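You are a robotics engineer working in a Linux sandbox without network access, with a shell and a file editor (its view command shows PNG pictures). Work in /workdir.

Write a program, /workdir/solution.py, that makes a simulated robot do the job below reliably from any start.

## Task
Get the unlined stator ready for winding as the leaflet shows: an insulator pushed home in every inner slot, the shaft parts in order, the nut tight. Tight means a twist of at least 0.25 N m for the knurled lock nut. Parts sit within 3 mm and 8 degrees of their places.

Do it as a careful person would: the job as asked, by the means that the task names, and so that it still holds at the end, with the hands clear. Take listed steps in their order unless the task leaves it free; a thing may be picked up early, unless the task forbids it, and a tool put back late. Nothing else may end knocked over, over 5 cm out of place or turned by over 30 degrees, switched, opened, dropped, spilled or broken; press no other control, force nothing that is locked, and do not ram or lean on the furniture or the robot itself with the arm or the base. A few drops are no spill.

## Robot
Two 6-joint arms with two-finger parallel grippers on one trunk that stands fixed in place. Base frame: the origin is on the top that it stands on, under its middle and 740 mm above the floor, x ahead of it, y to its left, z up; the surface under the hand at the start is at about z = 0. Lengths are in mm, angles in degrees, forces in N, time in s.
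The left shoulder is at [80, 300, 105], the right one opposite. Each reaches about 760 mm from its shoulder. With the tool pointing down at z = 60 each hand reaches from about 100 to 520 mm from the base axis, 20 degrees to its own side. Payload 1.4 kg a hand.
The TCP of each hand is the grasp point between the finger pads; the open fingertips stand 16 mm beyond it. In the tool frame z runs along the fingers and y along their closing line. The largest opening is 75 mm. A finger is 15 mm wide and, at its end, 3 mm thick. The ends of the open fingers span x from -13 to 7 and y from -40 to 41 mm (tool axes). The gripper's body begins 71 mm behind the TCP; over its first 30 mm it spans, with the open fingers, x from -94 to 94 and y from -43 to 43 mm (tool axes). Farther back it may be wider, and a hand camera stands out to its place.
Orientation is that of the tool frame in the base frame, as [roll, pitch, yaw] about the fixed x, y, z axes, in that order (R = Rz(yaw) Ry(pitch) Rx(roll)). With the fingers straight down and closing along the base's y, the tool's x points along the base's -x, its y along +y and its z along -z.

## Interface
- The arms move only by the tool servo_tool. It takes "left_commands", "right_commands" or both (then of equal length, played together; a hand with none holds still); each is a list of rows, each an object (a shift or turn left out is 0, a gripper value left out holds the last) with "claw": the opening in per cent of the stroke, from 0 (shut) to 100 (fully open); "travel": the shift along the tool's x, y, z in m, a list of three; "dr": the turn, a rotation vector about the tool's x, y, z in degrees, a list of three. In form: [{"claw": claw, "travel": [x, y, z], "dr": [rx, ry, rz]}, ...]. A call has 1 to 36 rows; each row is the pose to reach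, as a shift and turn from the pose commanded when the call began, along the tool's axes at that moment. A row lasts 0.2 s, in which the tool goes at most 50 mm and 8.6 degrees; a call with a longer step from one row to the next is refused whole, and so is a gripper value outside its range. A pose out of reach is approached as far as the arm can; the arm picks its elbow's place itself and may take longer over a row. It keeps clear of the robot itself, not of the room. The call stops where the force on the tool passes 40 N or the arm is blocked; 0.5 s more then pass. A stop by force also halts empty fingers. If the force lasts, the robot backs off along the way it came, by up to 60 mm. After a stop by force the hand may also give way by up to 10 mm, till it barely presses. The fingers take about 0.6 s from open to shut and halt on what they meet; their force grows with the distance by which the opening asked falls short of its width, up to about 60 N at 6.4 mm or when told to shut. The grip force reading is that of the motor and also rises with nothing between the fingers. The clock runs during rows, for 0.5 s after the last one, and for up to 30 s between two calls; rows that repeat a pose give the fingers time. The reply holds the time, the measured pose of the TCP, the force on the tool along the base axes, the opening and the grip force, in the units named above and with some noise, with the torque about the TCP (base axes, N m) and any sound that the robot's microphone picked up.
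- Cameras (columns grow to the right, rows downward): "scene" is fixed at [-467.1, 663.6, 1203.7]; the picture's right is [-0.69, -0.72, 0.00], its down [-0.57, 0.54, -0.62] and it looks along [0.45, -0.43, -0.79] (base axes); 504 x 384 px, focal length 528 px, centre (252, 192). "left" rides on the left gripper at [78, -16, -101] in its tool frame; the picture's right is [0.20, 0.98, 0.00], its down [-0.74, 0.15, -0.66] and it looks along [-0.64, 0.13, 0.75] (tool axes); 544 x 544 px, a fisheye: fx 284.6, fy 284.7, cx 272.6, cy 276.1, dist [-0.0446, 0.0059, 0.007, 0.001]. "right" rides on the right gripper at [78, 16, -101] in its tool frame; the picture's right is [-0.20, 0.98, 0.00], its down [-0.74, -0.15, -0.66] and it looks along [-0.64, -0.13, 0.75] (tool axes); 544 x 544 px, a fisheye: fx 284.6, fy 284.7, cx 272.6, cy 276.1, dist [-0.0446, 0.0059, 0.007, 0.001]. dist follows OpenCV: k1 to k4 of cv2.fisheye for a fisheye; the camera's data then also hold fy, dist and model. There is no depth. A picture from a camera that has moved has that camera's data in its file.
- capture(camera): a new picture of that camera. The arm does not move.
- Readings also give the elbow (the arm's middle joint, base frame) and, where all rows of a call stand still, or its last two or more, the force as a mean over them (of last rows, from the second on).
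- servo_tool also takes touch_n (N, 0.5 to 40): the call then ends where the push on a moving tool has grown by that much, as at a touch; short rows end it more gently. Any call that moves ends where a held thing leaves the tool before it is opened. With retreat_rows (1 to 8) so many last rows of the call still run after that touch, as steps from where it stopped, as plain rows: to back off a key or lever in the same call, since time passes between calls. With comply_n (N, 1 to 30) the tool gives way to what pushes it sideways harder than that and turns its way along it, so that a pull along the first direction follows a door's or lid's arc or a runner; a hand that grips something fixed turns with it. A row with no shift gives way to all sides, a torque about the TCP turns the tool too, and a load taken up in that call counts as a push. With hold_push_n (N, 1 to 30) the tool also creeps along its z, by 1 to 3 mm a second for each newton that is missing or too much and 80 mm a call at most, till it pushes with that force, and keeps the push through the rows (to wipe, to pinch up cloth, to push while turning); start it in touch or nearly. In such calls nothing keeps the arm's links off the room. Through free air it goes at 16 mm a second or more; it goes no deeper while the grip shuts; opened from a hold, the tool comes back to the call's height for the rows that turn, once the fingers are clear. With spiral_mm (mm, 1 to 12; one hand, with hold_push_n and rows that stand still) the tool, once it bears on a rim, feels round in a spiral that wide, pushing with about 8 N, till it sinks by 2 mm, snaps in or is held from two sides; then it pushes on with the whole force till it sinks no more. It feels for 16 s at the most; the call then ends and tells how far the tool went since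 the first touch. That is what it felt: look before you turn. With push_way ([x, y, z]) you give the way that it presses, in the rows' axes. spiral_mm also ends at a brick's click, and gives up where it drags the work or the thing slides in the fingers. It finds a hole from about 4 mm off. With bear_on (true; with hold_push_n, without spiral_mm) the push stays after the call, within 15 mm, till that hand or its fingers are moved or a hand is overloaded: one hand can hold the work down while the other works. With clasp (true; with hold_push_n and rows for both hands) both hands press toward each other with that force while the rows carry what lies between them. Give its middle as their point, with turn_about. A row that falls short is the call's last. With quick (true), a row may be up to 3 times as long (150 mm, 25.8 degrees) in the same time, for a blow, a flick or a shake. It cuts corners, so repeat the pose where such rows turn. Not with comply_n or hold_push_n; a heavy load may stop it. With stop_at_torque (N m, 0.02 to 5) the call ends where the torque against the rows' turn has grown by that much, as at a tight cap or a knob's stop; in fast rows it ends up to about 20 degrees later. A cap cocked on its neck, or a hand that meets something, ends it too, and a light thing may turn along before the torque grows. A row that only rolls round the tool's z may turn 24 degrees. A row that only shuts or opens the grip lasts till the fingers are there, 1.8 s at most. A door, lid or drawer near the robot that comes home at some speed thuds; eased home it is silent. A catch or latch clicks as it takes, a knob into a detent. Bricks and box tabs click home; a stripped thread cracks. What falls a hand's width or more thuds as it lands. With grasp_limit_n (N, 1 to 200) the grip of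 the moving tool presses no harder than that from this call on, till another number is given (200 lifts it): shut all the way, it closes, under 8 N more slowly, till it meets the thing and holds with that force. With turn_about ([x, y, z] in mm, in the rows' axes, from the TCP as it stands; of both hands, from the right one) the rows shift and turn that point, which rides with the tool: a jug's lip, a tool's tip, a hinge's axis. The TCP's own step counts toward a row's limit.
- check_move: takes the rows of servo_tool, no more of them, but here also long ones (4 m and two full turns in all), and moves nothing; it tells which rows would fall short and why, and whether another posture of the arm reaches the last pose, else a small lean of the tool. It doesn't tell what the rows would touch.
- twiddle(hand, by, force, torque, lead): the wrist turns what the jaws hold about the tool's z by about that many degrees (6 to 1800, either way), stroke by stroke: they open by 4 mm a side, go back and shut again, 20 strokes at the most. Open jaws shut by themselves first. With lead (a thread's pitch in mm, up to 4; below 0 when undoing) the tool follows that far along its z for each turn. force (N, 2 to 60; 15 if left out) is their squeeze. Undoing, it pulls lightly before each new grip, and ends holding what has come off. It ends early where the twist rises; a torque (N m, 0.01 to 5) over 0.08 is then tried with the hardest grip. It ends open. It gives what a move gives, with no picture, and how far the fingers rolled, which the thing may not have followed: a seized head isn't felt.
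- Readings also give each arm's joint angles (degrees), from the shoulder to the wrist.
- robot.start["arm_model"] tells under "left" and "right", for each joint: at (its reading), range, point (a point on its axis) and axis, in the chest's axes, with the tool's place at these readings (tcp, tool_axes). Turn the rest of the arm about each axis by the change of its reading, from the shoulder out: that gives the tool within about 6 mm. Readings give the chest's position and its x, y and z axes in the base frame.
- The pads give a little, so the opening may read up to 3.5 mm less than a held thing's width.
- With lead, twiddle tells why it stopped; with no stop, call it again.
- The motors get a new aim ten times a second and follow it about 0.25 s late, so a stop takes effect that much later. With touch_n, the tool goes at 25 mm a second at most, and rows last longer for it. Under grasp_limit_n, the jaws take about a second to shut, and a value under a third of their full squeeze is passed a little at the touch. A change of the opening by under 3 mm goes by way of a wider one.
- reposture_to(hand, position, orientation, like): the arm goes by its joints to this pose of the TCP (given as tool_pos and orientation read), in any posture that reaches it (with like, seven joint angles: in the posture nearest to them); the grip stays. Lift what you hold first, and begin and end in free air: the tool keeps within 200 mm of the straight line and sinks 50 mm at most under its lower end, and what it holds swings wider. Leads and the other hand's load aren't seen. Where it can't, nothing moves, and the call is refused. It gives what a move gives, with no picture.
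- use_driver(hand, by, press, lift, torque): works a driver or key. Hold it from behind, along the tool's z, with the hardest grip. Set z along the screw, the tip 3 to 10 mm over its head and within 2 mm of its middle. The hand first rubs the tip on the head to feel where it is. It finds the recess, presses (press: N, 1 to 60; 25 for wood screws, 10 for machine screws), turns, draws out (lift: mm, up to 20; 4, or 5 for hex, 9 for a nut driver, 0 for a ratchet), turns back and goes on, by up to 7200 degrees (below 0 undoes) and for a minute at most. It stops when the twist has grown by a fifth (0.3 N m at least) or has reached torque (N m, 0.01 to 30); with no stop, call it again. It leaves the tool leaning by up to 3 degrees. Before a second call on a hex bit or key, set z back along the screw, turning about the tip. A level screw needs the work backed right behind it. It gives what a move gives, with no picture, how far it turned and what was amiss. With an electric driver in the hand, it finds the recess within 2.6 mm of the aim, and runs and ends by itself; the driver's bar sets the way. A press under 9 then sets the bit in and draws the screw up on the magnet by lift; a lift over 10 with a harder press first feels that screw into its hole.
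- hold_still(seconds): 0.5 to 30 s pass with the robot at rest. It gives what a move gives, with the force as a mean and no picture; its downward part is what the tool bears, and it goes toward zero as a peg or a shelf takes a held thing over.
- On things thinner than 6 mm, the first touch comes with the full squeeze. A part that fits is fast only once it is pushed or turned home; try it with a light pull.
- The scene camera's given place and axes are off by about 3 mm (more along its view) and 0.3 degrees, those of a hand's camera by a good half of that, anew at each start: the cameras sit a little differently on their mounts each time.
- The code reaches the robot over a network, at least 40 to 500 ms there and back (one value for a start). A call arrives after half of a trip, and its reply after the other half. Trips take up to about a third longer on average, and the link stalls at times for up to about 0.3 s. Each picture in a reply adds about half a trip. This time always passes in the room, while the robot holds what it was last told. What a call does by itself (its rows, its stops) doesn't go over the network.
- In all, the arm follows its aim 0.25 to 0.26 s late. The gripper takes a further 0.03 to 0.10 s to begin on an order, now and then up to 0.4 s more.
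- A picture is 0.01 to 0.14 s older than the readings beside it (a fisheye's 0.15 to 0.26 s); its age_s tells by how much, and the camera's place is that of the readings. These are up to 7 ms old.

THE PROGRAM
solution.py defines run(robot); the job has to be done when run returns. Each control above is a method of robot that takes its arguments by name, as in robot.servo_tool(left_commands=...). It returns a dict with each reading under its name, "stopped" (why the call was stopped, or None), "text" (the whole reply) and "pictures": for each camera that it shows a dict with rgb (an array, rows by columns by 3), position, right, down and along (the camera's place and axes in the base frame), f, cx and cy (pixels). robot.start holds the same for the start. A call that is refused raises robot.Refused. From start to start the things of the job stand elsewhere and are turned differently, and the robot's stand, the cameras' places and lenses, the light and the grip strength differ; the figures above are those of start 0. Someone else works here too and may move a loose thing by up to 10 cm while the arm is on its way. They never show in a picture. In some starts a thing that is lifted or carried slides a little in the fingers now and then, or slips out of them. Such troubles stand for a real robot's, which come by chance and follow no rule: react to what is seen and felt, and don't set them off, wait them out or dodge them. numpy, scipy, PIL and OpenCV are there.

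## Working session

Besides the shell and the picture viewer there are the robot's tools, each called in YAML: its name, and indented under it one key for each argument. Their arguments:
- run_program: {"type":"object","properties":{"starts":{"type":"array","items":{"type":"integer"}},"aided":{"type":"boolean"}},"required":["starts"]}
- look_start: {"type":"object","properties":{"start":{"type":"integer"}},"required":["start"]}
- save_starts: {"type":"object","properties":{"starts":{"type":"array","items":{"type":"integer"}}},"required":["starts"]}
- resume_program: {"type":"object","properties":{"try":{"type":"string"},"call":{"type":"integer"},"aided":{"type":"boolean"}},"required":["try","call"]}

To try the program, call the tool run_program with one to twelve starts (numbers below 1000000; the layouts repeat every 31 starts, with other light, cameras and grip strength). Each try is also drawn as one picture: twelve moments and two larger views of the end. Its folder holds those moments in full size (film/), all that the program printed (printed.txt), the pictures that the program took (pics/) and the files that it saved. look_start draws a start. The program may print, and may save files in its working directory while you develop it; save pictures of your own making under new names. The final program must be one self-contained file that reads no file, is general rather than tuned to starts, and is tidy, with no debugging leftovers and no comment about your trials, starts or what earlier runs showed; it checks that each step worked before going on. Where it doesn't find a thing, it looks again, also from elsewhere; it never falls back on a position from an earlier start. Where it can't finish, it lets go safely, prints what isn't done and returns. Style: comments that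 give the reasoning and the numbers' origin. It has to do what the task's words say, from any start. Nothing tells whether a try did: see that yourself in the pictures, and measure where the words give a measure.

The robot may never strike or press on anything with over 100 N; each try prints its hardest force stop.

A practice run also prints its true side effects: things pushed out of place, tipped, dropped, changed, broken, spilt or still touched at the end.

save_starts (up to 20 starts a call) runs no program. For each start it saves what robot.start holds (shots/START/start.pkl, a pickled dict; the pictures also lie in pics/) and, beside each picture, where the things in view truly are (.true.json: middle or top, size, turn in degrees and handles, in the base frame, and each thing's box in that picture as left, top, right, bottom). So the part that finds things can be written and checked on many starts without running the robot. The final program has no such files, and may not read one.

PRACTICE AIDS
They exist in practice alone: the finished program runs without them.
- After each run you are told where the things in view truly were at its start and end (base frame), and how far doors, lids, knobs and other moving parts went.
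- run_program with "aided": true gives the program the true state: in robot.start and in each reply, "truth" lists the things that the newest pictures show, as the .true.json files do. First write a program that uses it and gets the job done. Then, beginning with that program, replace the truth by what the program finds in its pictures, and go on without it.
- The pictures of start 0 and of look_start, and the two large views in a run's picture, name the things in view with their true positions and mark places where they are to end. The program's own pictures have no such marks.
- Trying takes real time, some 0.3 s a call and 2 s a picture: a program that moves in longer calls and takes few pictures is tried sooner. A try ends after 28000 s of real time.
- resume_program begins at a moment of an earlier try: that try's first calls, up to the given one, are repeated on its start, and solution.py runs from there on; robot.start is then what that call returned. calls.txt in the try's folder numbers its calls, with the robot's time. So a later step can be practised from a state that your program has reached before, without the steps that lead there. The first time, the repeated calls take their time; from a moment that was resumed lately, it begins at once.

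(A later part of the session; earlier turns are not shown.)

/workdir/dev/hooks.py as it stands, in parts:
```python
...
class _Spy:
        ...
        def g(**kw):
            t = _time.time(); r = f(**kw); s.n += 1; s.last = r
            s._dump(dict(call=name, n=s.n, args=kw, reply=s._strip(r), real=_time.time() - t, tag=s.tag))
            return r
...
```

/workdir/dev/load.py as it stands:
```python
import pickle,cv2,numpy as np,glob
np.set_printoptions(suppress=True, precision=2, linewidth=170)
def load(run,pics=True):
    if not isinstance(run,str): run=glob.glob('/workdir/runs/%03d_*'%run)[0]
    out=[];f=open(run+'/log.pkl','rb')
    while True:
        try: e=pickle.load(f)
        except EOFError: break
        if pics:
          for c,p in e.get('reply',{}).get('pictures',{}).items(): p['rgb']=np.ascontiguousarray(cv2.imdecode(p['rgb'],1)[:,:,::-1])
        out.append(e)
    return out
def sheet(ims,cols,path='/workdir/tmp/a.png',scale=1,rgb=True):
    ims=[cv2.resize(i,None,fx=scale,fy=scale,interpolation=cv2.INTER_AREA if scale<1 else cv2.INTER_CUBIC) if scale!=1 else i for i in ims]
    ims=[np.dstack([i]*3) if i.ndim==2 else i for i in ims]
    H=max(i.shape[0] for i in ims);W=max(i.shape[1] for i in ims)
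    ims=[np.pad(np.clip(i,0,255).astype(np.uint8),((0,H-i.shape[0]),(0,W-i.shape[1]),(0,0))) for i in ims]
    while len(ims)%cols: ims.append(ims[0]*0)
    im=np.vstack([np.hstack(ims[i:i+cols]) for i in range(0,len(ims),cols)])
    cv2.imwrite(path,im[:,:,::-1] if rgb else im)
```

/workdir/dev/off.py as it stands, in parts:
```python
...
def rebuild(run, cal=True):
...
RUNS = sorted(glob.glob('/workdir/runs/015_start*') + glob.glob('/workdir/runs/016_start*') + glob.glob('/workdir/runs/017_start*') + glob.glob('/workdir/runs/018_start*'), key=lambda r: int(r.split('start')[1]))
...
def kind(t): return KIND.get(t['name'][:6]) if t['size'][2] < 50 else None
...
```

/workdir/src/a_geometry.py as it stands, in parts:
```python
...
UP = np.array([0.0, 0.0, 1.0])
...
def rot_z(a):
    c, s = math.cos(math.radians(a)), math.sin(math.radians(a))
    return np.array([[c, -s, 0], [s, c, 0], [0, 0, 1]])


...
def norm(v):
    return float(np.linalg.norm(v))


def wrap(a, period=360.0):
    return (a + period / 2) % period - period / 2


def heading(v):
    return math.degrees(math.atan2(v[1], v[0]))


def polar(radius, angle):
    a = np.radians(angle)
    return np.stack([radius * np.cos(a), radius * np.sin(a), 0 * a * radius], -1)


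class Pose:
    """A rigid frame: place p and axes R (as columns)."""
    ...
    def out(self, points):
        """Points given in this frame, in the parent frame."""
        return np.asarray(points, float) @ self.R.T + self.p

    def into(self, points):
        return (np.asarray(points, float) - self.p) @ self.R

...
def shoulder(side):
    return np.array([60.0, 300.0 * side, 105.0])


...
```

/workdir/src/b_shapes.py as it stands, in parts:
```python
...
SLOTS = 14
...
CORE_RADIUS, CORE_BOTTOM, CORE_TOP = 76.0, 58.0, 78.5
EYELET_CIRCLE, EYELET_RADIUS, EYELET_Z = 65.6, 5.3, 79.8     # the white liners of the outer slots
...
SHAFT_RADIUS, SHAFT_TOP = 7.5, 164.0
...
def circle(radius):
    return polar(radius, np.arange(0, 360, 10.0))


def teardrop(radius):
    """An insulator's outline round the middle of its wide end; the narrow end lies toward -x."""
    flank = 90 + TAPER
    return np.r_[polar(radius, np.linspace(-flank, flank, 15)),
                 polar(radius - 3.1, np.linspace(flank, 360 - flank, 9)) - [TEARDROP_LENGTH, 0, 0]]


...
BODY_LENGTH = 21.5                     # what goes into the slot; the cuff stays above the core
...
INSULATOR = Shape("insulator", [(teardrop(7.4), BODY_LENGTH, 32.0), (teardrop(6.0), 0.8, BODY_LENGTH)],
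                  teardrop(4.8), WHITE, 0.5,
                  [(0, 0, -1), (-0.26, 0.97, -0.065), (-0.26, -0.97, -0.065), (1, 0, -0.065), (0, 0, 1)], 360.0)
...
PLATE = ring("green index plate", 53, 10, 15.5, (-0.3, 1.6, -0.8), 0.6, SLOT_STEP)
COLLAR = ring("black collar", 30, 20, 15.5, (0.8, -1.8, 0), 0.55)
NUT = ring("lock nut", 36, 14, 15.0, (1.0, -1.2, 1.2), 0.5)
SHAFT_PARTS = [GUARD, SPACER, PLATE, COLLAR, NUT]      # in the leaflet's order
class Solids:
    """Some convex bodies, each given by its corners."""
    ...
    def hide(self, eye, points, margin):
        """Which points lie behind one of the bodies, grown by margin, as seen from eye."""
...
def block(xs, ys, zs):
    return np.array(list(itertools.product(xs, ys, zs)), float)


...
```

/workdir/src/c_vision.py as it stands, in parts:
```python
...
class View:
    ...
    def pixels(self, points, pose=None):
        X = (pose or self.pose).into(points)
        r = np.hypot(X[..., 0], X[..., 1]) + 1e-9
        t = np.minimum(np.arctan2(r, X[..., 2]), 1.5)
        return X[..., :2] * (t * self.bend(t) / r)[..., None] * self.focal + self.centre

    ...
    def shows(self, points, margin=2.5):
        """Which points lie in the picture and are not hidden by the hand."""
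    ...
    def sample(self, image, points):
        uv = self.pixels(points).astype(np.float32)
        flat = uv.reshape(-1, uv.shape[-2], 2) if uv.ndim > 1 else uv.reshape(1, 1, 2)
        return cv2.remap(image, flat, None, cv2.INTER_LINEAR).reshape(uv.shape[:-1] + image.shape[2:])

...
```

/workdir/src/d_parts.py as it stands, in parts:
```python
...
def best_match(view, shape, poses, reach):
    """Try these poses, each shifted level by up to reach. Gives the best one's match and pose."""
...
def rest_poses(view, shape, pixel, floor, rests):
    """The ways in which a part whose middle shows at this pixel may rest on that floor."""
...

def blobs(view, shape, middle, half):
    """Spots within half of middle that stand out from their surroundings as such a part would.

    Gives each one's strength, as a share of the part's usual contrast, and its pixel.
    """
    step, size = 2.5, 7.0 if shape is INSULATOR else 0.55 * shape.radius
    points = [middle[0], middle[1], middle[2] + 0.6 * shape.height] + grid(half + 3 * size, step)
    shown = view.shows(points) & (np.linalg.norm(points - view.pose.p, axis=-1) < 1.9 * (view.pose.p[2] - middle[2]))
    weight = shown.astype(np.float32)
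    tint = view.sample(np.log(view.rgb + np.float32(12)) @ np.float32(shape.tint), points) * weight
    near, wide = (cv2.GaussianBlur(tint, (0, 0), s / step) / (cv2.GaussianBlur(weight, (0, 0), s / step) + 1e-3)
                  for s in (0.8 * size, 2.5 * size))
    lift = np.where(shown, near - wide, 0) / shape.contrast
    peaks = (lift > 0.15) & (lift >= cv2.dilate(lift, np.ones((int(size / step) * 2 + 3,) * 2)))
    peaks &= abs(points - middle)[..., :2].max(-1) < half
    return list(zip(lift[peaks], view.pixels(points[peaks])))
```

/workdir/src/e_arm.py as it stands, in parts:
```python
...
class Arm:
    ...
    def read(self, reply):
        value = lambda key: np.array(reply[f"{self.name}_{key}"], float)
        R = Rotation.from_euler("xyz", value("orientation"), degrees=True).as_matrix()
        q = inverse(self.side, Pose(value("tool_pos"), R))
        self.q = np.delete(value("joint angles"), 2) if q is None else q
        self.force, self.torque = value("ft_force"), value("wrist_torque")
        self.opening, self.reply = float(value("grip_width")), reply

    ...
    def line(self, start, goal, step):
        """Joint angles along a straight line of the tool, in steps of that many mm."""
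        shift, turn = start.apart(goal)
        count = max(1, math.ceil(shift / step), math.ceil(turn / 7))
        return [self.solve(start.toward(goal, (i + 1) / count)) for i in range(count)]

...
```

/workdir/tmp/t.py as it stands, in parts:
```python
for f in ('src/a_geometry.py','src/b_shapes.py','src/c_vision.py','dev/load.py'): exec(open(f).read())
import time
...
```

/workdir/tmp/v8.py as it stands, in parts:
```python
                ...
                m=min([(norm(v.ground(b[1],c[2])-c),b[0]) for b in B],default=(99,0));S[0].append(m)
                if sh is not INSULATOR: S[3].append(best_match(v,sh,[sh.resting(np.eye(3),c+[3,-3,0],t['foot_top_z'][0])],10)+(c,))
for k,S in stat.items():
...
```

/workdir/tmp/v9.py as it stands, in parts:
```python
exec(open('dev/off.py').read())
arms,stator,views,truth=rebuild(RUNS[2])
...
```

View /workdir/tmp/a.png

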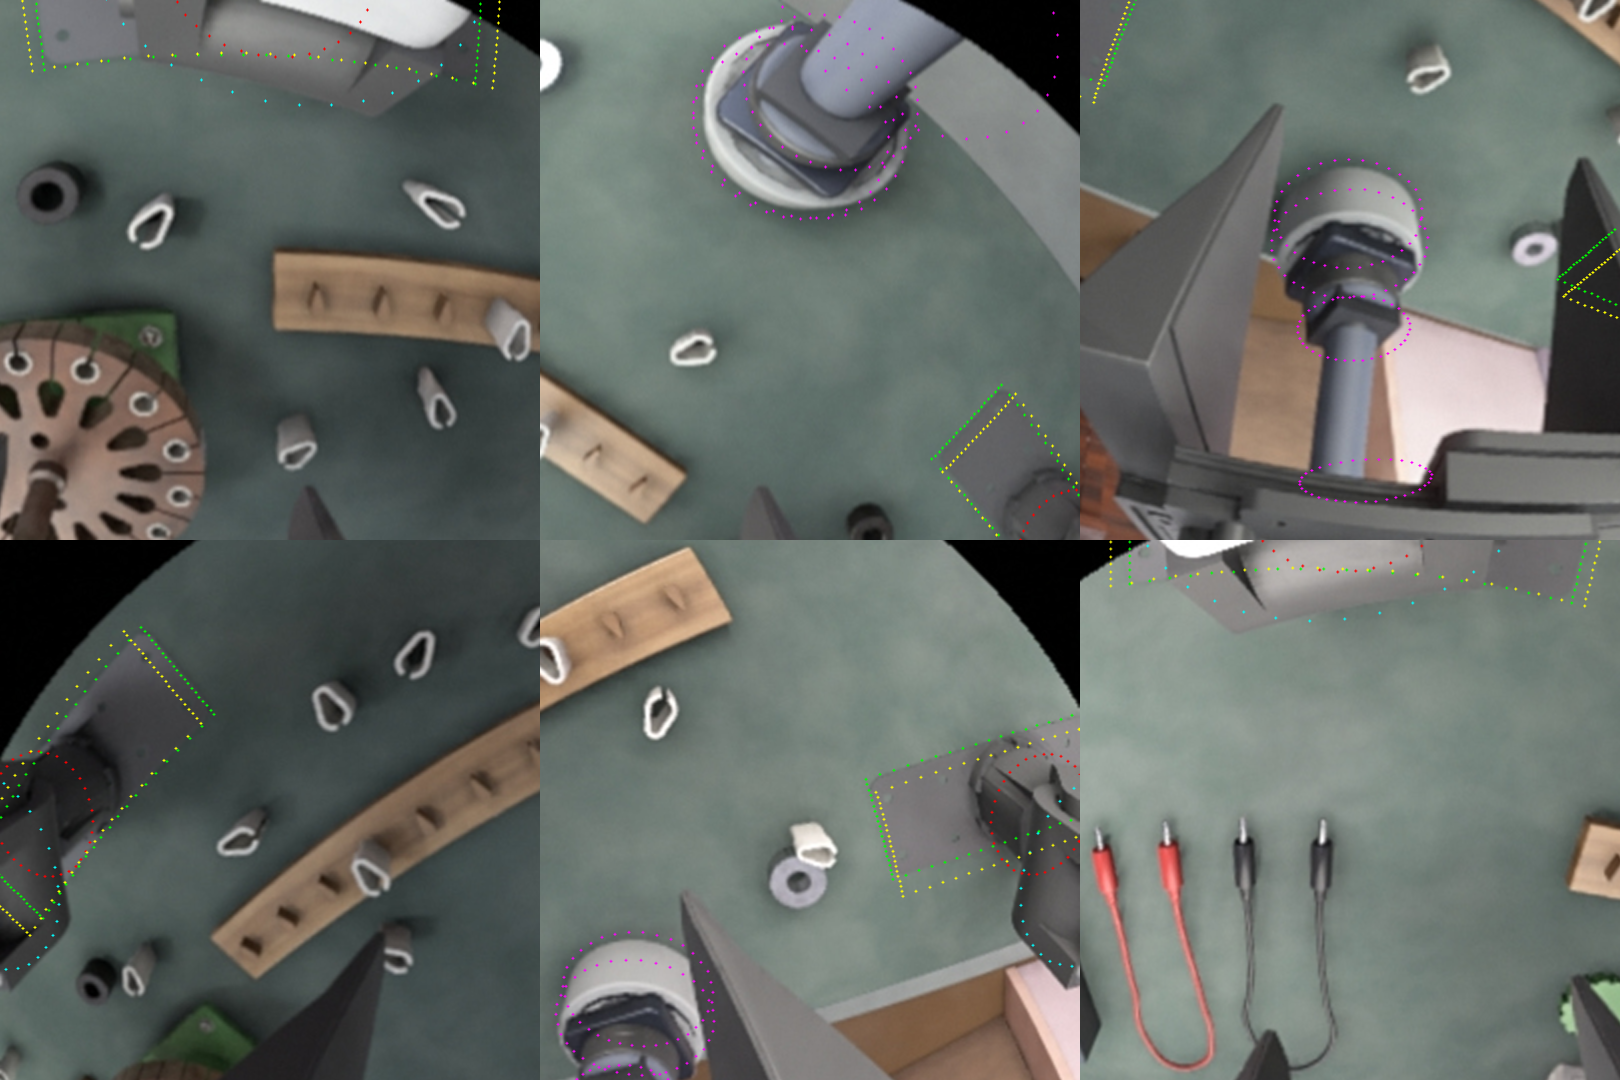

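```bash
cd /workdir && python3 - <<'EOF'
s=open('src/d_parts.py').read()
s=s[:s.index("def blobs(")]
open('src/d_parts.py','w').write(s)
s=open('src/b_shapes.py').read()
s=s.replace("(0.8, -1.8, 0), 0.55)","(0.8, -1.8, 0), 1.0)").replace("(1.0, -1.2, 1.2), 0.5)","(1.0, -1.2, 1.2), 0.5)")
open('src/b_shapes.py','w').write(s)
EOF
cat > src/g_scene.py <<'EOF'
# ------------------------------------------------------------------- scene

RACK_TOP, PEG_TOP = 12.0, 31.0
MAP_STEP = 4.0
MAP = np.stack(np.meshgrid(np.arange(-20, 640, MAP_STEP), np.arange(-640, 880, MAP_STEP), [0.0], indexing="ij"), -1)[:, :, 0]
STATOR_BODY = Solids([np.r_[polar(r, np.arange(0, 360, 22.5)) + low * UP, polar(r, np.arange(0, 360, 22.5)) + high * UP]
                      for r, low, high in ((CORE_RADIUS + 2, CORE_BOTTOM, EYELET_Z), (SHAFT_RADIUS, CORE_TOP, SHAFT_TOP))])


def column(radius, low, high, step=5.0):
    """Points on the wall and the top of an upright cylinder."""
    def rim(r):
        return polar(r, np.linspace(0, 360, int(6.3 * r / step) + 2)[1:])

    return np.concatenate([rim(radius) + z * UP for z in np.linspace(low, high, int((high - low) / step) + 2)]
                          + [rim(r) + high * UP for r in np.arange(radius - step, 0, -step)])


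def skin(shape):
    """Points on a part's surface, in its own frame."""
    if shape is INSULATOR:
        return np.concatenate([teardrop(7.4 if z >= BODY_LENGTH else 6.0)[::2] + z * UP for z in (0, 7, 14, 22, 27, 32)])
    return column(shape.radius, 0, shape.height)


# The camera mast between the arms, and the arms' round feet.
ROBOT_POINTS = np.concatenate([column(52, 0, 70, 9), column(36, 70, 110, 9), column(24, 110, 330, 9)]
                              + [column(42, 0, 60, 9) + shoulder(side) * [1, 1, 0] for side in (1, -1)])


class Thing:
    """A loose part, as it was last seen."""

    def __init__(self, shape, pose, floor):
        self.shape, self.pose, self.floor = shape, pose, floor
        self.failures = 0

    @property
    def middle(self):
        return self.pose.out(self.shape.middle)

    @property
    def upright(self):
        return self.pose.R[2, 2] > 0.9


class Scene:
    """What is known of the bench and the things on it."""

    def __init__(self, stator):
        self.stator, self.things = stator, []
        self.lined = set()                 # the slots that have their insulator
        self.stack = []                    # the parts that are on the shaft
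        self.clear, self.racks, self.boards = np.zeros(MAP.shape[:2], bool), [], np.zeros((0, 3))
        self.mirages = []                  # places that looked like a part, and held none

    def in_sight(self, view, points):
        """Which points a view shows, steeply enough to be of use, with neither hand nor stator in between."""
        points = np.asarray(points, float)
        ray = view.pose.p - points
        hidden = STATOR_BODY.hide(self.stator.into(view.pose.p), self.stator.into(points.reshape(-1, 3)), 1.0)
        return view.shows(points, 4.0) & (np.linalg.norm(ray, axis=-1) < 1.9 * ray[..., 2]) & ~hidden.reshape(ray.shape[:-1])

    def overhead(self, view, level):
        """The view's log colours on the map's cells at that level, and which cells it shows."""
        cells = MAP + level * UP
        coarse = self.in_sight(view, cells[1::3, 1::3]).astype(np.float32)
        shown = cv2.resize(coarse, cells.shape[1::-1], interpolation=cv2.INTER_LINEAR) > 0.8
        return np.log(view.sample(cv2.GaussianBlur(view.rgb, (0, 0), 1.2), cells) + np.float32(12)), shown

    def map_bench(self, views):
        """Tell bare bench, racks and standing boards apart by the median colour of all views."""
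        x, y = MAP[..., 0], MAP[..., 1] - self.stator.p[1]
        mostly_bench = (abs(x - 250) < 160) & (abs(y) < 420) & (np.hypot(x - self.stator.p[0], y) > 110)
        layers = []
        for view in views:
            colour, shown = self.overhead(view, 8.0)
            if (shown & mostly_bench).sum() > 500:
                layers.append(np.where(shown[..., None], colour - np.median(colour[shown & mostly_bench], 0), np.inf))
        layers = np.sort(layers, 0)
        count = np.isfinite(layers[..., :1]).sum(0)
        seen = count[..., 0] > 0
        red, green, blue = np.moveaxis(np.where(count > 0, np.take_along_axis(layers, count[None] // 2 % len(layers), 0)[0], 0), -1, 0)
        greenness, warmth = cv2.blur(green - (red + blue) / 2, (2, 2)), red - blue
        self.clear = seen & (abs(greenness) < 0.045) & (abs(warmth) < 0.2) & (abs(green) < 0.45)

        self.racks = []
        for patch in patches((warmth > 0.3) & (greenness > -0.22) & (green > 0), 4):
            middle, sides, turn = cv2.minAreaRect(MAP[patch][:, :2].astype(np.float32))
            if max(sides) > 120 and min(sides) < 75:
                self.racks.append((Pose([*middle, 0], rot_z(turn + 90 * (sides[1] > sides[0]))), max(sides) / 2 + 2))

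        # The leaflet leans back by 25 degrees from its front edge and is 200 mm tall; take it as steeper.
        points = [np.zeros((0, 3))]
        for patch in patches(seen & (greenness < -0.04) & (x > 350), 14):
            patch = cv2.dilate(patch.astype(np.uint8), np.ones((1, 7))) > 0
            for j in np.nonzero(patch.any(0))[0][::2]:
                front = MAP[patch[:, j].argmax(), j]
                points.append(front + np.outer(np.arange(0, 216, 8.0), [0.33, 0, 1]))
        self.boards = np.concatenate(points)

    # ---- finding the loose parts

    def missing(self, shape):
        placed = len(self.lined) if shape is INSULATOR else int(shape in self.stack)
        return (SLOTS if shape is INSULATOR else 1) - placed - sum(t.shape is shape for t in self.things)

    def floors_near(self, shape, point):
        """The levels on which a part seen near this point may rest."""
        floors = {0.0}
        if any((abs(rack.into(point)[:2]) < [half + 15, 38]).all() for rack, half in self.racks):
            floors.add(RACK_TOP)
        if shape is INSULATOR:
            floors |= {t.floor + t.shape.height for t in self.things
                       if t.shape is not INSULATOR and norm((t.middle - point)[:2]) < t.shape.radius + 12}
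        return floors

    def taken(self, shape, point):
        """Whether a part can't be here, as something known is."""
        for thing in self.things:
            reach = 14.0 if thing.shape is INSULATOR else thing.shape.radius + 4
            rides = shape is INSULATOR and thing.shape is not INSULATOR and point[2] > thing.shape.height + 5
            if norm((thing.middle - point)[:2]) < reach and not rides:
                return True
        return any(kind is shape and norm((place - point)[:2]) < 12 for kind, place in self.mirages)

    def spots(self, shape, layers):
        """Points where, in most of the views, something stands out as this part would; strongest first."""
        size, found = (7.0 if shape is INSULATOR else 0.6 * shape.radius) / MAP_STEP, []
        for level, pictures in layers.items():
            total, count = 0.0, 0.0
            for colour, shown in pictures:
                weight = shown.astype(np.float32)
                tint = colour @ np.float32(shape.tint) * weight
                near, wide = (cv2.GaussianBlur(tint, (0, 0), s) / (cv2.GaussianBlur(weight, (0, 0), s) + 1e-3)
                              for s in (0.8 * size, 2.5 * size))
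                total, count = total + np.clip((near - wide) / shape.contrast, -0.3, 0.8) * weight, count + weight
            lift = total / (count + 0.3)
            peaks = (lift > 0.12) & (lift >= cv2.dilate(lift, np.ones((int(size) * 2 + 3,) * 2)))
            found += zip(lift[peaks], MAP[peaks] + level * UP)
        spots = []
        for _, point in sorted(found, key=lambda f: -f[0]):
            behind_board = len(self.boards) and np.linalg.norm(self.boards[:, :2] - point[:2], axis=1).min() < 10
            reach = [norm((point - shoulder(side))[:2]) for side in (1, -1)]
            if not behind_board and 50 < min(reach) < 600 and norm(point[:2]) > 55 and abs(point[1] - self.stator.p[1]) < 620 \
                    and all(norm((point - other)[:2]) > 12 for other in spots):
                spots.append(point)
        return spots

    def best_views(self, views, point, count):
        """The views that show the surroundings of this point largest and most steeply."""
        around = point + block((-12, 12), (-12, 12), (0,))
        views = [view for view in views if self.in_sight(view, around).all()]
        return sorted(views, key=lambda view: norm(view.pose.p - point) ** 2 / (view.pose.p - point)[2])[:count]

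    def identify(self, shape, point, views):
        """The part that best explains what the views show near this point, and how well."""
        views, best = self.best_views(views, point, 5), (0.0, None)
        for floor, view in itertools.product(self.floors_near(shape, point), views[:2]):
            match, pose = best_match(view, shape, rest_poses(view, shape, view.pixels(point), floor, shape.rests), 14)
            if match > 0.35:
                fits = sorted((best_match(other, shape, [pose], 2.5) for other in views), key=lambda f: -f[0])[:4]
                support = np.mean([f[0] for f in fits])
                if support > best[0]:
                    best = support, Thing(shape, Pose(np.mean([f[1].p for f in fits], 0), fits[0][1].R), floor)
        return best

    def search(self, views):
        """Look in these views for the parts that are not accounted for."""
        layers = {level: [self.overhead(view, level) for view in views] for level in (10.0, 26.0)}
        for shape in SHAFT_PARTS + [INSULATOR]:
            wanted, found = self.missing(shape), []
            if wanted <= 0:
                continue
            spots = [point for point in self.spots(shape, layers) if not self.taken(shape, point)]
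            for point in spots[:2 * wanted + 8]:
                if sum(match > SURE for match, _ in found) < wanted \
                        and not any(match > SURE and norm((t.middle - point)[:2]) < 14 for match, t in found):
                    found.append(self.identify(shape, point, views))
            for match, thing in sorted(found, key=lambda f: -f[0]):
                if match > LIKELY and self.missing(shape) > 0 and not self.taken(shape, thing.middle):
                    thing.match = match
                    self.things.append(thing)
            self.debug = getattr(self, 'debug', {}); self.debug[shape.name] = found


LIKELY, SURE = 0.42, 0.62              # matches of an outline: chance gives up to 0.4, a true part mostly over 0.6


def patches(mask, least):
    """The connected pieces of a mask on the map, without all that is under least cells wide."""
    mask = cv2.morphologyEx(mask.astype(np.uint8), cv2.MORPH_CLOSE, np.ones((3, 3)))
    count, labels = cv2.connectedComponents(cv2.morphologyEx(mask, cv2.MORPH_OPEN, np.ones((least | 1,) * 2)))
    return [labels == k for k in range(1, count)]


EOF
cat > tmp/s1.py <<'EOF'
exec(open('dev/off.py').read())
ims=[]
for run in RUNS[int(sys.argv[1])::2]:
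    arms,stator,views,truth=rebuild(run)
    t0=time.time();sc=Scene(stator);sc.map_bench(views);t1=time.time();sc.search(views)
    print(run[-7:],'%.1f %.1f s'%(t1-t0,time.time()-t1),'racks',[(r.p[:2].round(),round(heading(r.R[:,0])),round(h)) for r,h in sc.racks],'missing',[sc.missing(s) for s in [INSULATOR]+SHAFT_PARTS])
    T=[t for t in truth if kind(t)];bad=[]
    for th in sc.things:
        t=min([t for t in T if kind(t) is th.shape],key=lambda t:norm(th.middle-t['centre']),default=None)
        if t is None: continue
        e=th.middle-t['centre'];y=wrap(heading(th.pose.R[:,0])-t['yaw']) if th.shape is INSULATOR and t['tilt']<5 else 0
        if norm(e)>3.5 or abs(y)>8: print('    ',th.shape.name,th.middle,th.floor,'%.2f'%th.match,'vs',t['centre'],t['tilt'],'yaw err %.0f'%y)
    for k,f in sc.debug.items(): print('   ',k[:5],np.round([m for m,_ in f],2),end='')
    print()
    im=np.dstack([sc.clear*120]*3).astype(np.uint8)
    px=lambda p:(int((p[1]+640)/4),int((p[0]+20)/4))
    for p in sc.boards[::3]: cv2.circle(im,px(p),0,(0,100,255))
    for r,h in sc.racks: cv2.line(im,px(r.out([-h,0,0])),px(r.out([h,0,0])),(255,160,0),2)
    for th in sc.things: cv2.circle(im,px(th.middle),3,(255,255,255) if th.shape is INSULATOR else (255,0,0),-1)
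    ims.append(np.ascontiguousarray(im[::-1,::-1]))
    pickle.dump(([(SHAFT_PARTS+[INSULATOR]).index(t.shape) for t in sc.things],[(t.pose.p,t.pose.R,t.floor) for t in sc.things],sc.clear,[(r.p,r.R,h) for r,h in sc.racks],sc.boards),open(run+'/scene.pkl','wb'))
sheet(ims,2,'tmp/s%s.png'%sys.argv[1],scale=2)
EOF
export OMP_NUM_THREADS=1; (python3 tmp/s1.py 0 > tmp/g1.txt 2>&1 & python3 tmp/s1.py 1 > tmp/g2.txt 2>&1; wait); cat tmp/g1.txt tmp/g2.txt
```

```text
_start0 0.8 15.1 s racks [] missing [0, 0, 0, 0, 0, 0]
     insulator [238.77 331.28  15.6 ] 0.0 0.79 vs [238.0, 327.0, 28.0] 0 yaw err 1
     insulator [163.35 -18.49  15.6 ] 0.0 0.72 vs [164.0, -15.0, 28.0] 0 yaw err -4
     insulator [235.39 265.36  15.6 ] 0.0 0.68 vs [234.0, 259.0, 28.0] 0 yaw err 0
     insulator [ 432.16 -233.     19.92] 14.0 0.51 vs [289.0, -61.0, 16.0] 0 yaw err 79
     insulator [  98.79 -151.26   15.6 ] 0.0 0.51 vs [104.0, -146.0, 28.0] 0 yaw err -2
     insulator [137.24 -90.14  15.6 ] 0.0 0.49 vs [134.0, -86.0, 28.0] 0 yaw err 4
    red h [0.9]    brass [0.87]    green [0.   0.   0.63]    black [0.72]    lock  [0.82]    insul [0.82 0.8  0.79 0.82 0.8  0.77 0.68 0.51 0.77 0.51 0.77 0.34 0.   0.   0.72 0.34 0.4  0.8  0.33 0.25 0.   0.   0.37 0.   0.38 0.   0.   0.   0.49 0.   0.   0.   0.
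 0.  ]
_start3 0.6 19.4 s racks [] missing [0, 0, 0, 0, 0, 0]
     insulator [228.32  -6.33  15.6 ] 0.0 0.68 vs [231.0, -8.0, 28.0] 0 yaw err -0
     insulator [220.78 426.95  15.6 ] 0.0 0.63 vs [219.0, 424.0, 28.0] 0 yaw err 1
     insulator [322.52 231.34   5.92] 0.0 0.56 vs [312.0, 317.0, 16.0] 0 yaw err -142
    red h [0.9]    brass [0.86]    green [0.65]    black [0.58 0.   0.   0.   0.   0.   0.   0.   0.   0.28]    lock  [0.   0.   0.44 0.36 0.38 0.41 0.33 0.37 0.73]    insul [0.84 0.8  0.55 0.63 0.83 0.84 0.84 0.47 0.86 0.76 0.76 0.82 0.5  0.   0.56 0.82 0.71 0.42 0.   0.44 0.23 0.   0.2  0.41 0.68 0.   0.   0.   0.   0.24 0.   0.   0.27
 0.41 0.  ]
_start5 0.6 22.2 s racks [(array([232., 180.]), 90, 78)] missing [0, 0, 0, 0, 0, 0]
     insulator [ 231.71 -248.68   15.6 ] 0.0 0.61 vs [235.0, -249.0, 28.0] 0 yaw err 1
     insulator [ 323.21 -261.36   19.92] 14.0 0.48 vs [361.0, -316.0, 16.0] 0 yaw err 170
    red h [0.91]    brass [0.89]    green [0.63]    black [0.63]    lock  [0.55 0.57 0.89]    insul [0.91 0.86 0.43 0.48 0.85 0.84 0.85 0.84 0.8  0.85 0.23 0.9  0.8  0.8  0.82 0.   0.17 0.45 0.61 0.   0.18 0.28 0.   0.32 0.   0.   0.38 0.   0.4  0.   0.   0.38 0.
 0.  ]
_start7 0.5 15.3 s racks [] missing [2, 0, 0, 0, 0, 0]
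     insulator [ 232.11 -122.17   15.6 ] 0.0 0.77 vs [231.0, -124.0, 28.0] 0 yaw err 3
     insulator [224.92 196.51  15.6 ] 0.0 0.72 vs [224.0, 195.0, 28.0] 0 yaw err 2
     insulator [ 388.96 -317.56   19.92] 14.0 0.56 vs [356.0, -250.0, 16.0] 0 yaw err -145
     insulator [247.11  79.44   5.92] 0.0 0.42 vs [306.0, 157.0, 16.0] 0 yaw err 96
    red h [0.92]    brass [0.87]    green [0.58 0.   0.   0.   0.   0.   0.   0.   0.   0.  ]    black [0.65]    lock  [0.82]    insul [0.84 0.56 0.82 0.72 0.85 0.84 0.79 0.42 0.38 0.85 0.38 0.   0.86 0.37 0.   0.   0.38 0.   0.37 0.81 0.   0.   0.   0.37 0.21 0.   0.   0.   0.   0.77 0.   0.   0.
 0.   0.28 0.  ]
_start1 1.0 18.1 s racks [(array([230., 230.]), 90, 76)] missing [2, 0, 0, 0, 0, 0]
     insulator [ 295.61 -343.72   19.92] 14.0 0.45 vs [350.0, -343.0, 16.0] 0 yaw err -52
    red h [0.92]    brass [0.88]    green [0.65]    black [0.74]    lock  [0.4  0.33 0.   0.37 0.41 0.81]    insul [0.83 0.76 0.36 0.   0.   0.76 0.37 0.81 0.78 0.84 0.36 0.45 0.77 0.86 0.77 0.   0.4  0.39 0.77 0.37 0.   0.   0.   0.   0.82 0.   0.4  0.28 0.22 0.   0.   0.   0.
 0.   0.   0.  ]
_start4 0.6 11.9 s racks [] missing [0, 0, 0, 0, 0, 0]
     insulator [148.05 -88.74  15.6 ] 0.0 0.64 vs [151.0, -87.0, 28.0] 0 yaw err 4
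     insulator [ 144.93 -124.94   15.6 ] 0.0 0.63 vs [148.0, -121.0, 28.0] 0 yaw err -1
    red h [0.91]    brass [0.88]    green [0.57 0.   0.   0.   0.32 0.   0.24 0.26 0.   0.  ]    black [0.67]    lock  [0.5  0.27 0.84]    insul [0.87 0.84 0.85 0.87 0.88 0.86 0.   0.85 0.83 0.82 0.48 0.   0.83 0.88 0.43 0.84 0.29 0.45 0.63 0.64]
_start6 0.5 21.1 s racks [] missing [0, 0, 0, 0, 0, 0]
     insulator [232.11 155.72  15.6 ] 0.0 0.65 vs [231.0, 154.0, 28.0] 0 yaw err -1
     insulator [ 154.18 -269.17   15.6 ] 0.0 0.62 vs [159.0, -268.0, 28.0] 0 yaw err -0
     insulator [ 158.71 -203.19   15.6 ] 0.0 0.54 vs [163.0, -201.0, 28.0] 0 yaw err -3
     insulator [ 157.17 -238.87   15.6 ] 0.0 0.51 vs [161.0, -235.0, 28.0] 0 yaw err -3
     insulator [314.28  36.92   5.92] 0.0 0.46 vs [231.0, 154.0, 28.0] 0 yaw err 97
    red h [0.9]    brass [0.89]    green [0.62]    black [0.68]    lock  [0.85]    insul [0.82 0.46 0.87 0.48 0.82 0.86 0.65 0.84 0.   0.79 0.83 0.85 0.27 0.54 0.   0.27 0.82 0.44 0.46 0.42 0.51 0.   0.   0.29 0.3  0.28 0.24 0.62 0.   0.42 0.   0.35 0.
 0.   0.35 0.44]
_start8 0.7 18.5 s racks [] missing [1, 0, 0, 0, 0, 0]
     insulator [ 219.65 -145.41   15.6 ] 0.0 0.76 vs [221.0, -143.0, 28.0] 0 yaw err -1
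     insulator [231.87 312.5   15.6 ] 0.0 0.60 vs [235.0, 311.0, 28.0] 0 yaw err 3
     insulator [230.73 276.73  15.6 ] 0.0 0.57 vs [234.0, 277.0, 28.0] 0 yaw err -0
    red h [0.92]    brass [0.88]    green [0.64]    black [0.73]    lock  [0.57 0.29 0.37 0.81]    insul [0.91 0.87 0.8  0.86 0.57 0.41 0.6  0.   0.   0.83 0.27 0.82 0.86 0.36 0.41 0.33 0.   0.8  0.8  0.84 0.   0.   0.76 0.22 0.   0.31 0.   0.   0.   0.   0.   0.   0.37
 0.   0.   0.  ]
```

View /workdir/tmp/s0.png

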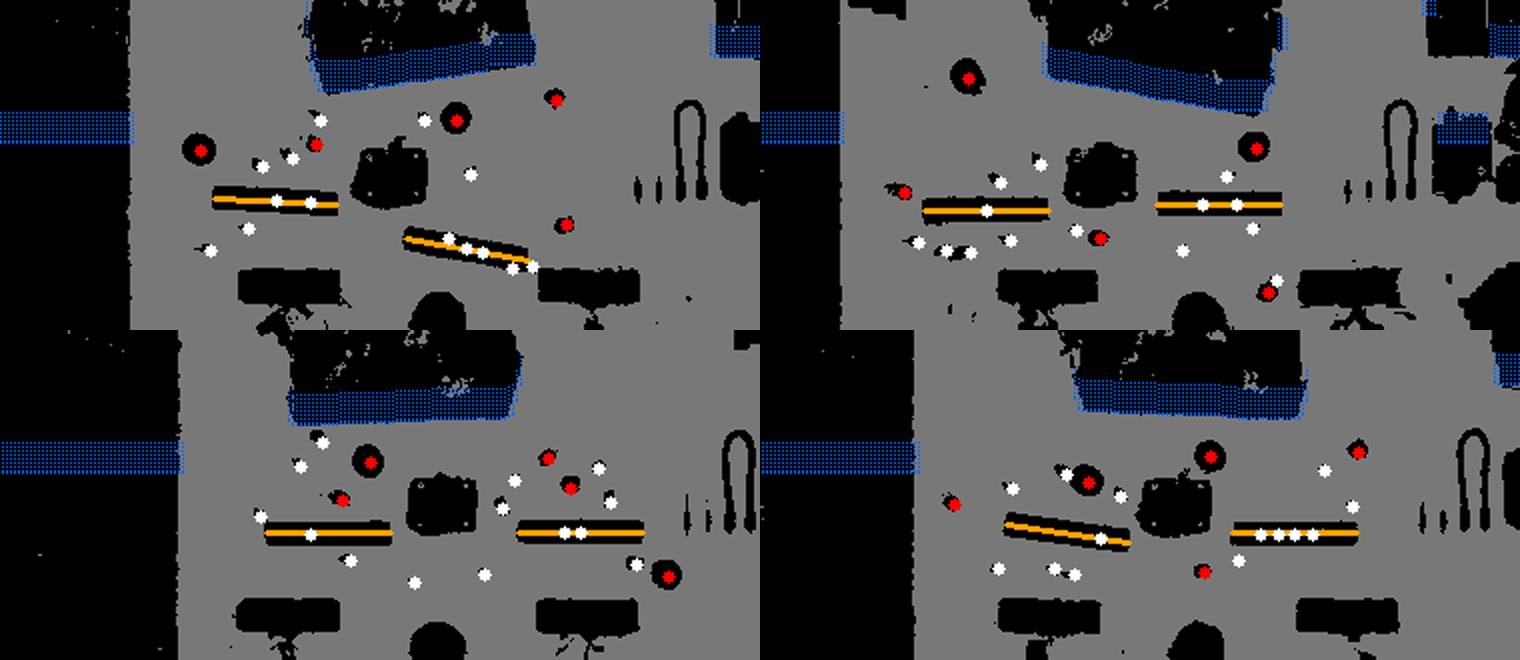

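```bash
cd /workdir && sed -i 's/        self.racks = \[\]\n//' src/g_scene.py && python3 - <<'EOF'
s=open('/workdir/src/g_scene.py').read()
s=s.replace("        self.racks = []\n        for patch","        self.dbg = (red, green, blue)\n        self.racks = []\n        for patch")
open('/workdir/src/g_scene.py','w').write(s)
EOF
cat > tmp/s2.py <<'EOF'
exec(open('dev/off.py').read())
for run in RUNS:
    arms,stator,views,truth=rebuild(run)
    sc=Scene(stator);sc.map_bench(views);r,g,b=sc.dbg
    out=[]
    for t in truth:
        if kind(t) is INSULATOR and t['foot_top_z'][0]==12:
            m=np.linalg.norm(MAP[...,:2]-t['centre'][:2],axis=-1)<14
            out.append(np.median(np.c_[(r-b)[m],(g-(r+b)/2)[m],g[m]],0))
    print(run[-2:],*out)
    for p in patches((r-b > 0.3) & (g-(r+b)/2 > -0.22) & (g > 0), 4): print('     ',np.round(cv2.minAreaRect(MAP[p][:, :2].astype(np.float32))[1]),end='')
    print()
EOF
python3 tmp/s2.py
```

```text
t0 [ 0.35 -0.06  0.12] [ 0.32 -0.07  0.06] [ 0.35 -0.06 -0.07] [ 0.32 -0.07  0.03] [ 0.29 -0.07  0.07] [ 0.3  -0.05 -0.13]
      [95. 44.]      [16. 36.]      [64. 44.]      [52. 40.]      [48. 40.]      [40. 40.]
t1 [ 0.43 -0.06 -0.05] [ 0.42 -0.06 -0.03] [ 0.31 -0.06  0.1 ]
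      [36. 64.]      [84. 44.]      [36. 40.]      [40. 40.]      [148.  44.]      [16. 40.]      [40. 40.]
t3 [ 0.38 -0.07  0.07] [ 0.44 -0.06  0.01] [ 0.45 -0.06  0.07]
      [112.  44.]      [40. 36.]      [40. 40.]      [80. 44.]      [52. 44.]      [80. 44.]      [52. 24.]
t4 [ 0.42 -0.06  0.07] [ 0.33 -0.07  0.14]
      [86. 45.]      [16. 40.]      [112.  44.]      [80. 40.]      [88. 44.]      [16. 40.]
t5 [ 0.45 -0.06  0.08] [ 0.42 -0.07  0.  ] [ 0.3  -0.09  0.13]
      [100. 116.]      [116.  44.]      [68. 40.]      [152.  40.]      [48. 40.]      [20. 16.]      [24. 32.]      [24. 52.]      [20. 16.]
t6 [ 0.39 -0.07  0.08] [ 0.23 -0.07  0.13] [ 0.43 -0.07 -0.05] [ 0.25 -0.07  0.08] [ 0.23 -0.07  0.12]
      [ 52. 100.]      [84. 48.]      [114.  50.]      [16. 40.]      [44. 40.]      [16. 40.]      [72. 40.]      [20. 52.]      [ 8. 28.]
t7 [ 0.37 -0.07  0.07] [ 0.41 -0.07 -0.08] [ 0.23 -0.07  0.08] [ 0.25 -0.07  0.09] [ 0.26 -0.07  0.07]
      [40. 52.]      [20. 40.]      [44. 44.]      [72. 40.]      [40. 40.]      [114.  44.]
t8 [ 0.18 -0.07  0.23] [ 0.38 -0.06  0.05] [ 0.43 -0.04 -0.06] [ 0.45 -0.05 -0.04]
      [36. 60.]      [72. 40.]      [42. 79.]      [60. 40.]      [20. 16.]
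```

```bash
cd /workdir && python3 - <<'EOF'
s=open('/workdir/src/g_scene.py').read()
s=s.replace("        self.dbg = (red, green, blue)\n","")
s=s.replace("patches((warmth > 0.3) & (greenness > -0.22) & (green > 0), 4)","patches((warmth > 0.15) & (abs(greenness + 0.1) < 0.085) & (green > -0.4), 6)")
s=s.replace("if t.shape is not INSULATOR and norm((t.middle - point)[:2]) < t.shape.radius + 12}","if t.shape.radius > 20 and norm((t.middle - point)[:2]) < t.shape.radius + 12}")
s=s.replace("rides = shape is INSULATOR and thing.shape is not INSULATOR and point[2] > thing.shape.height + 5","rides = shape is INSULATOR and thing.shape.radius > 20 and point[2] > thing.shape.height + 5")
s=s.replace("        return any(kind is shape and","        return norm((point - self.stator.p)[:2]) < 72 or any(kind is shape and")
open('/workdir/src/g_scene.py','w').write(s)
s=open('/workdir/tmp/s1.py').read()
s=s.replace("    for k,f in sc.debug.items(): print('   ',k[:5],np.round([m for m,_ in f],2),end='')\n    print()","    print('   low',np.sort([t.match for t in sc.things])[:5],'best rejected',np.round(sorted([m for f in sc.debug.values() for m,t in f if t and all(norm(t.middle-u.middle)>16 for u in sc.things)])[-3:],2))\n    for t in T:\n        if min(norm(th.middle-t['centre']) for th in sc.things)>6: print('    MISSED',t)")
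open('/workdir/tmp/s1.py','w').write(s)
EOF
export OMP_NUM_THREADS=1; (python3 tmp/s1.py 0 > tmp/g1.txt 2>&1 & python3 tmp/s1.py 1 > tmp/g2.txt 2>&1; wait); cat tmp/g1.txt tmp/g2.txt
```

```text
_start0 0.8 23.3 s racks [(array([139., -54.]), 79, 126), (array([237., 328.]), 87, 127)] missing [1, 0, 0, 0, 0, 0]
   low [0.63 0.72 0.77 0.77 0.77] best rejected [0.37 0.38 0.4 ]
    MISSED {'name': 'slot insulator', 'centre': [140.0, -52.0, 28.0], 'size': [23.0, 15.0, 32.0], 'yaw': -11.0, 'tilt': 0, 'foot_top_z': [12.0, 44.0]}
_start3 0.7 22.8 s racks [(array([216., 428.]), 90, 126), (array([230., -42.]), 90, 124)] missing [0, 0, 0, 0, 0, 0]
     insulator [648.23 187.95   5.92] 0.0 0.47 vs [312.0, 317.0, 16.0] 0 yaw err -150
   low [0.47 0.58 0.65 0.71 0.73] best rejected [0.28 0.41 0.41]
    MISSED {'name': 'slot insulator', 'centre': [231.0, -76.0, 28.0], 'size': [23.0, 15.0, 32.0], 'yaw': 0.0, 'tilt': 0, 'foot_top_z': [12.0, 44.0]}
_start5 0.8 23.9 s racks [(array([232., 222.]), 90, 124), (array([ 234., -286.]), 90, 124)] missing [0, 0, 0, 0, 0, 0]
     insulator [641.54 152.46  11.44] 0.0 0.46 vs [414.0, 232.0, 16.0] 0 yaw err 106
   low [0.46 0.63 0.63 0.8  0.8 ] best rejected [0.34 0.4  0.45]
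    MISSED {'name': 'slot insulator', 'centre': [235.0, -283.0, 28.0], 'size': [23.0, 15.0, 32.0], 'yaw': 0.0, 'tilt': 0, 'foot_top_z': [12.0, 44.0]}
_start7 0.6 22.8 s racks [(array([232., 262.]), 82, 127), (array([ 232., -194.]), 90, 124)] missing [3, 0, 0, 0, 0, 0]
   low [0.58 0.65 0.79 0.81 0.81] best rejected [0.38 0.38 0.42]
    MISSED {'name': 'slot insulator', 'centre': [231.0, -158.0, 28.0], 'size': [23.0, 15.0, 32.0], 'yaw': 0.0, 'tilt': 0, 'foot_top_z': [12.0, 44.0]}
    MISSED {'name': 'slot insulator', 'centre': [231.0, -192.0, 28.0], 'size': [23.0, 15.0, 32.0], 'yaw': 0.0, 'tilt': 0, 'foot_top_z': [12.0, 44.0]}
    MISSED {'name': 'slot insulator', 'centre': [231.0, -226.0, 28.0], 'size': [23.0, 15.0, 32.0], 'yaw': 0.0, 'tilt': 0, 'foot_top_z': [12.0, 44.0]}
_start1 0.9 20.7 s racks [(array([ 206., -220.]), 85, 124), (array([228., 274.]), 90, 124)] missing [1, 0, 0, 0, 0, 0]
   low [0.65 0.74 0.76 0.76 0.77] best rejected [0.4  0.4  0.41]
    MISSED {'name': 'slot insulator', 'centre': [207.0, -220.0, 28.0], 'size': [23.0, 15.0, 32.0], 'yaw': -5.0, 'tilt': 0, 'foot_top_z': [12.0, 44.0]}
_start4 0.6 14.4 s racks [(array([150., -90.]), 86, 125), (array([194., 364.]), 92, 127)] missing [0, 0, 0, 0, 0, 0]
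   low [0.57 0.67 0.78 0.79 0.82] best rejected [0.29 0.29 0.38]
_start6 0.6 26.3 s racks [(array([ 158., -270.]), 86, 126), (array([230., 222.]), 90, 124)] missing [0, 0, 0, 0, 0, 0]
     insulator [660.35 154.6    5.92] 0.0 0.46 vs [406.0, 190.0, 16.0] 0 yaw err -67
   low [0.46 0.62 0.68 0.79 0.79] best rejected [0.42 0.44 0.44]
    MISSED {'name': 'slot insulator', 'centre': [156.0, -302.0, 28.0], 'size': [23.0, 15.0, 32.0], 'yaw': -4.0, 'tilt': 0, 'foot_top_z': [12.0, 44.0]}
_start8 0.7 22.5 s racks [(array([ 223., -176.]), 93, 123), (array([232., 220.]), 90, 66)] missing [1, 0, 0, 0, 0, 0]
     insulator [234.86 312.55  27.6 ] 12.0 0.62 vs [235.0, 311.0, 28.0] 0 yaw err 176
   low [0.62 0.64 0.73 0.8  0.8 ] best rejected [0.33 0.36 0.37]
    MISSED {'name': 'slot insulator', 'centre': [224.0, -211.0, 28.0], 'size': [23.0, 15.0, 32.0], 'yaw': 3.0, 'tilt': 0, 'foot_top_z': [12.0, 44.0]}
```

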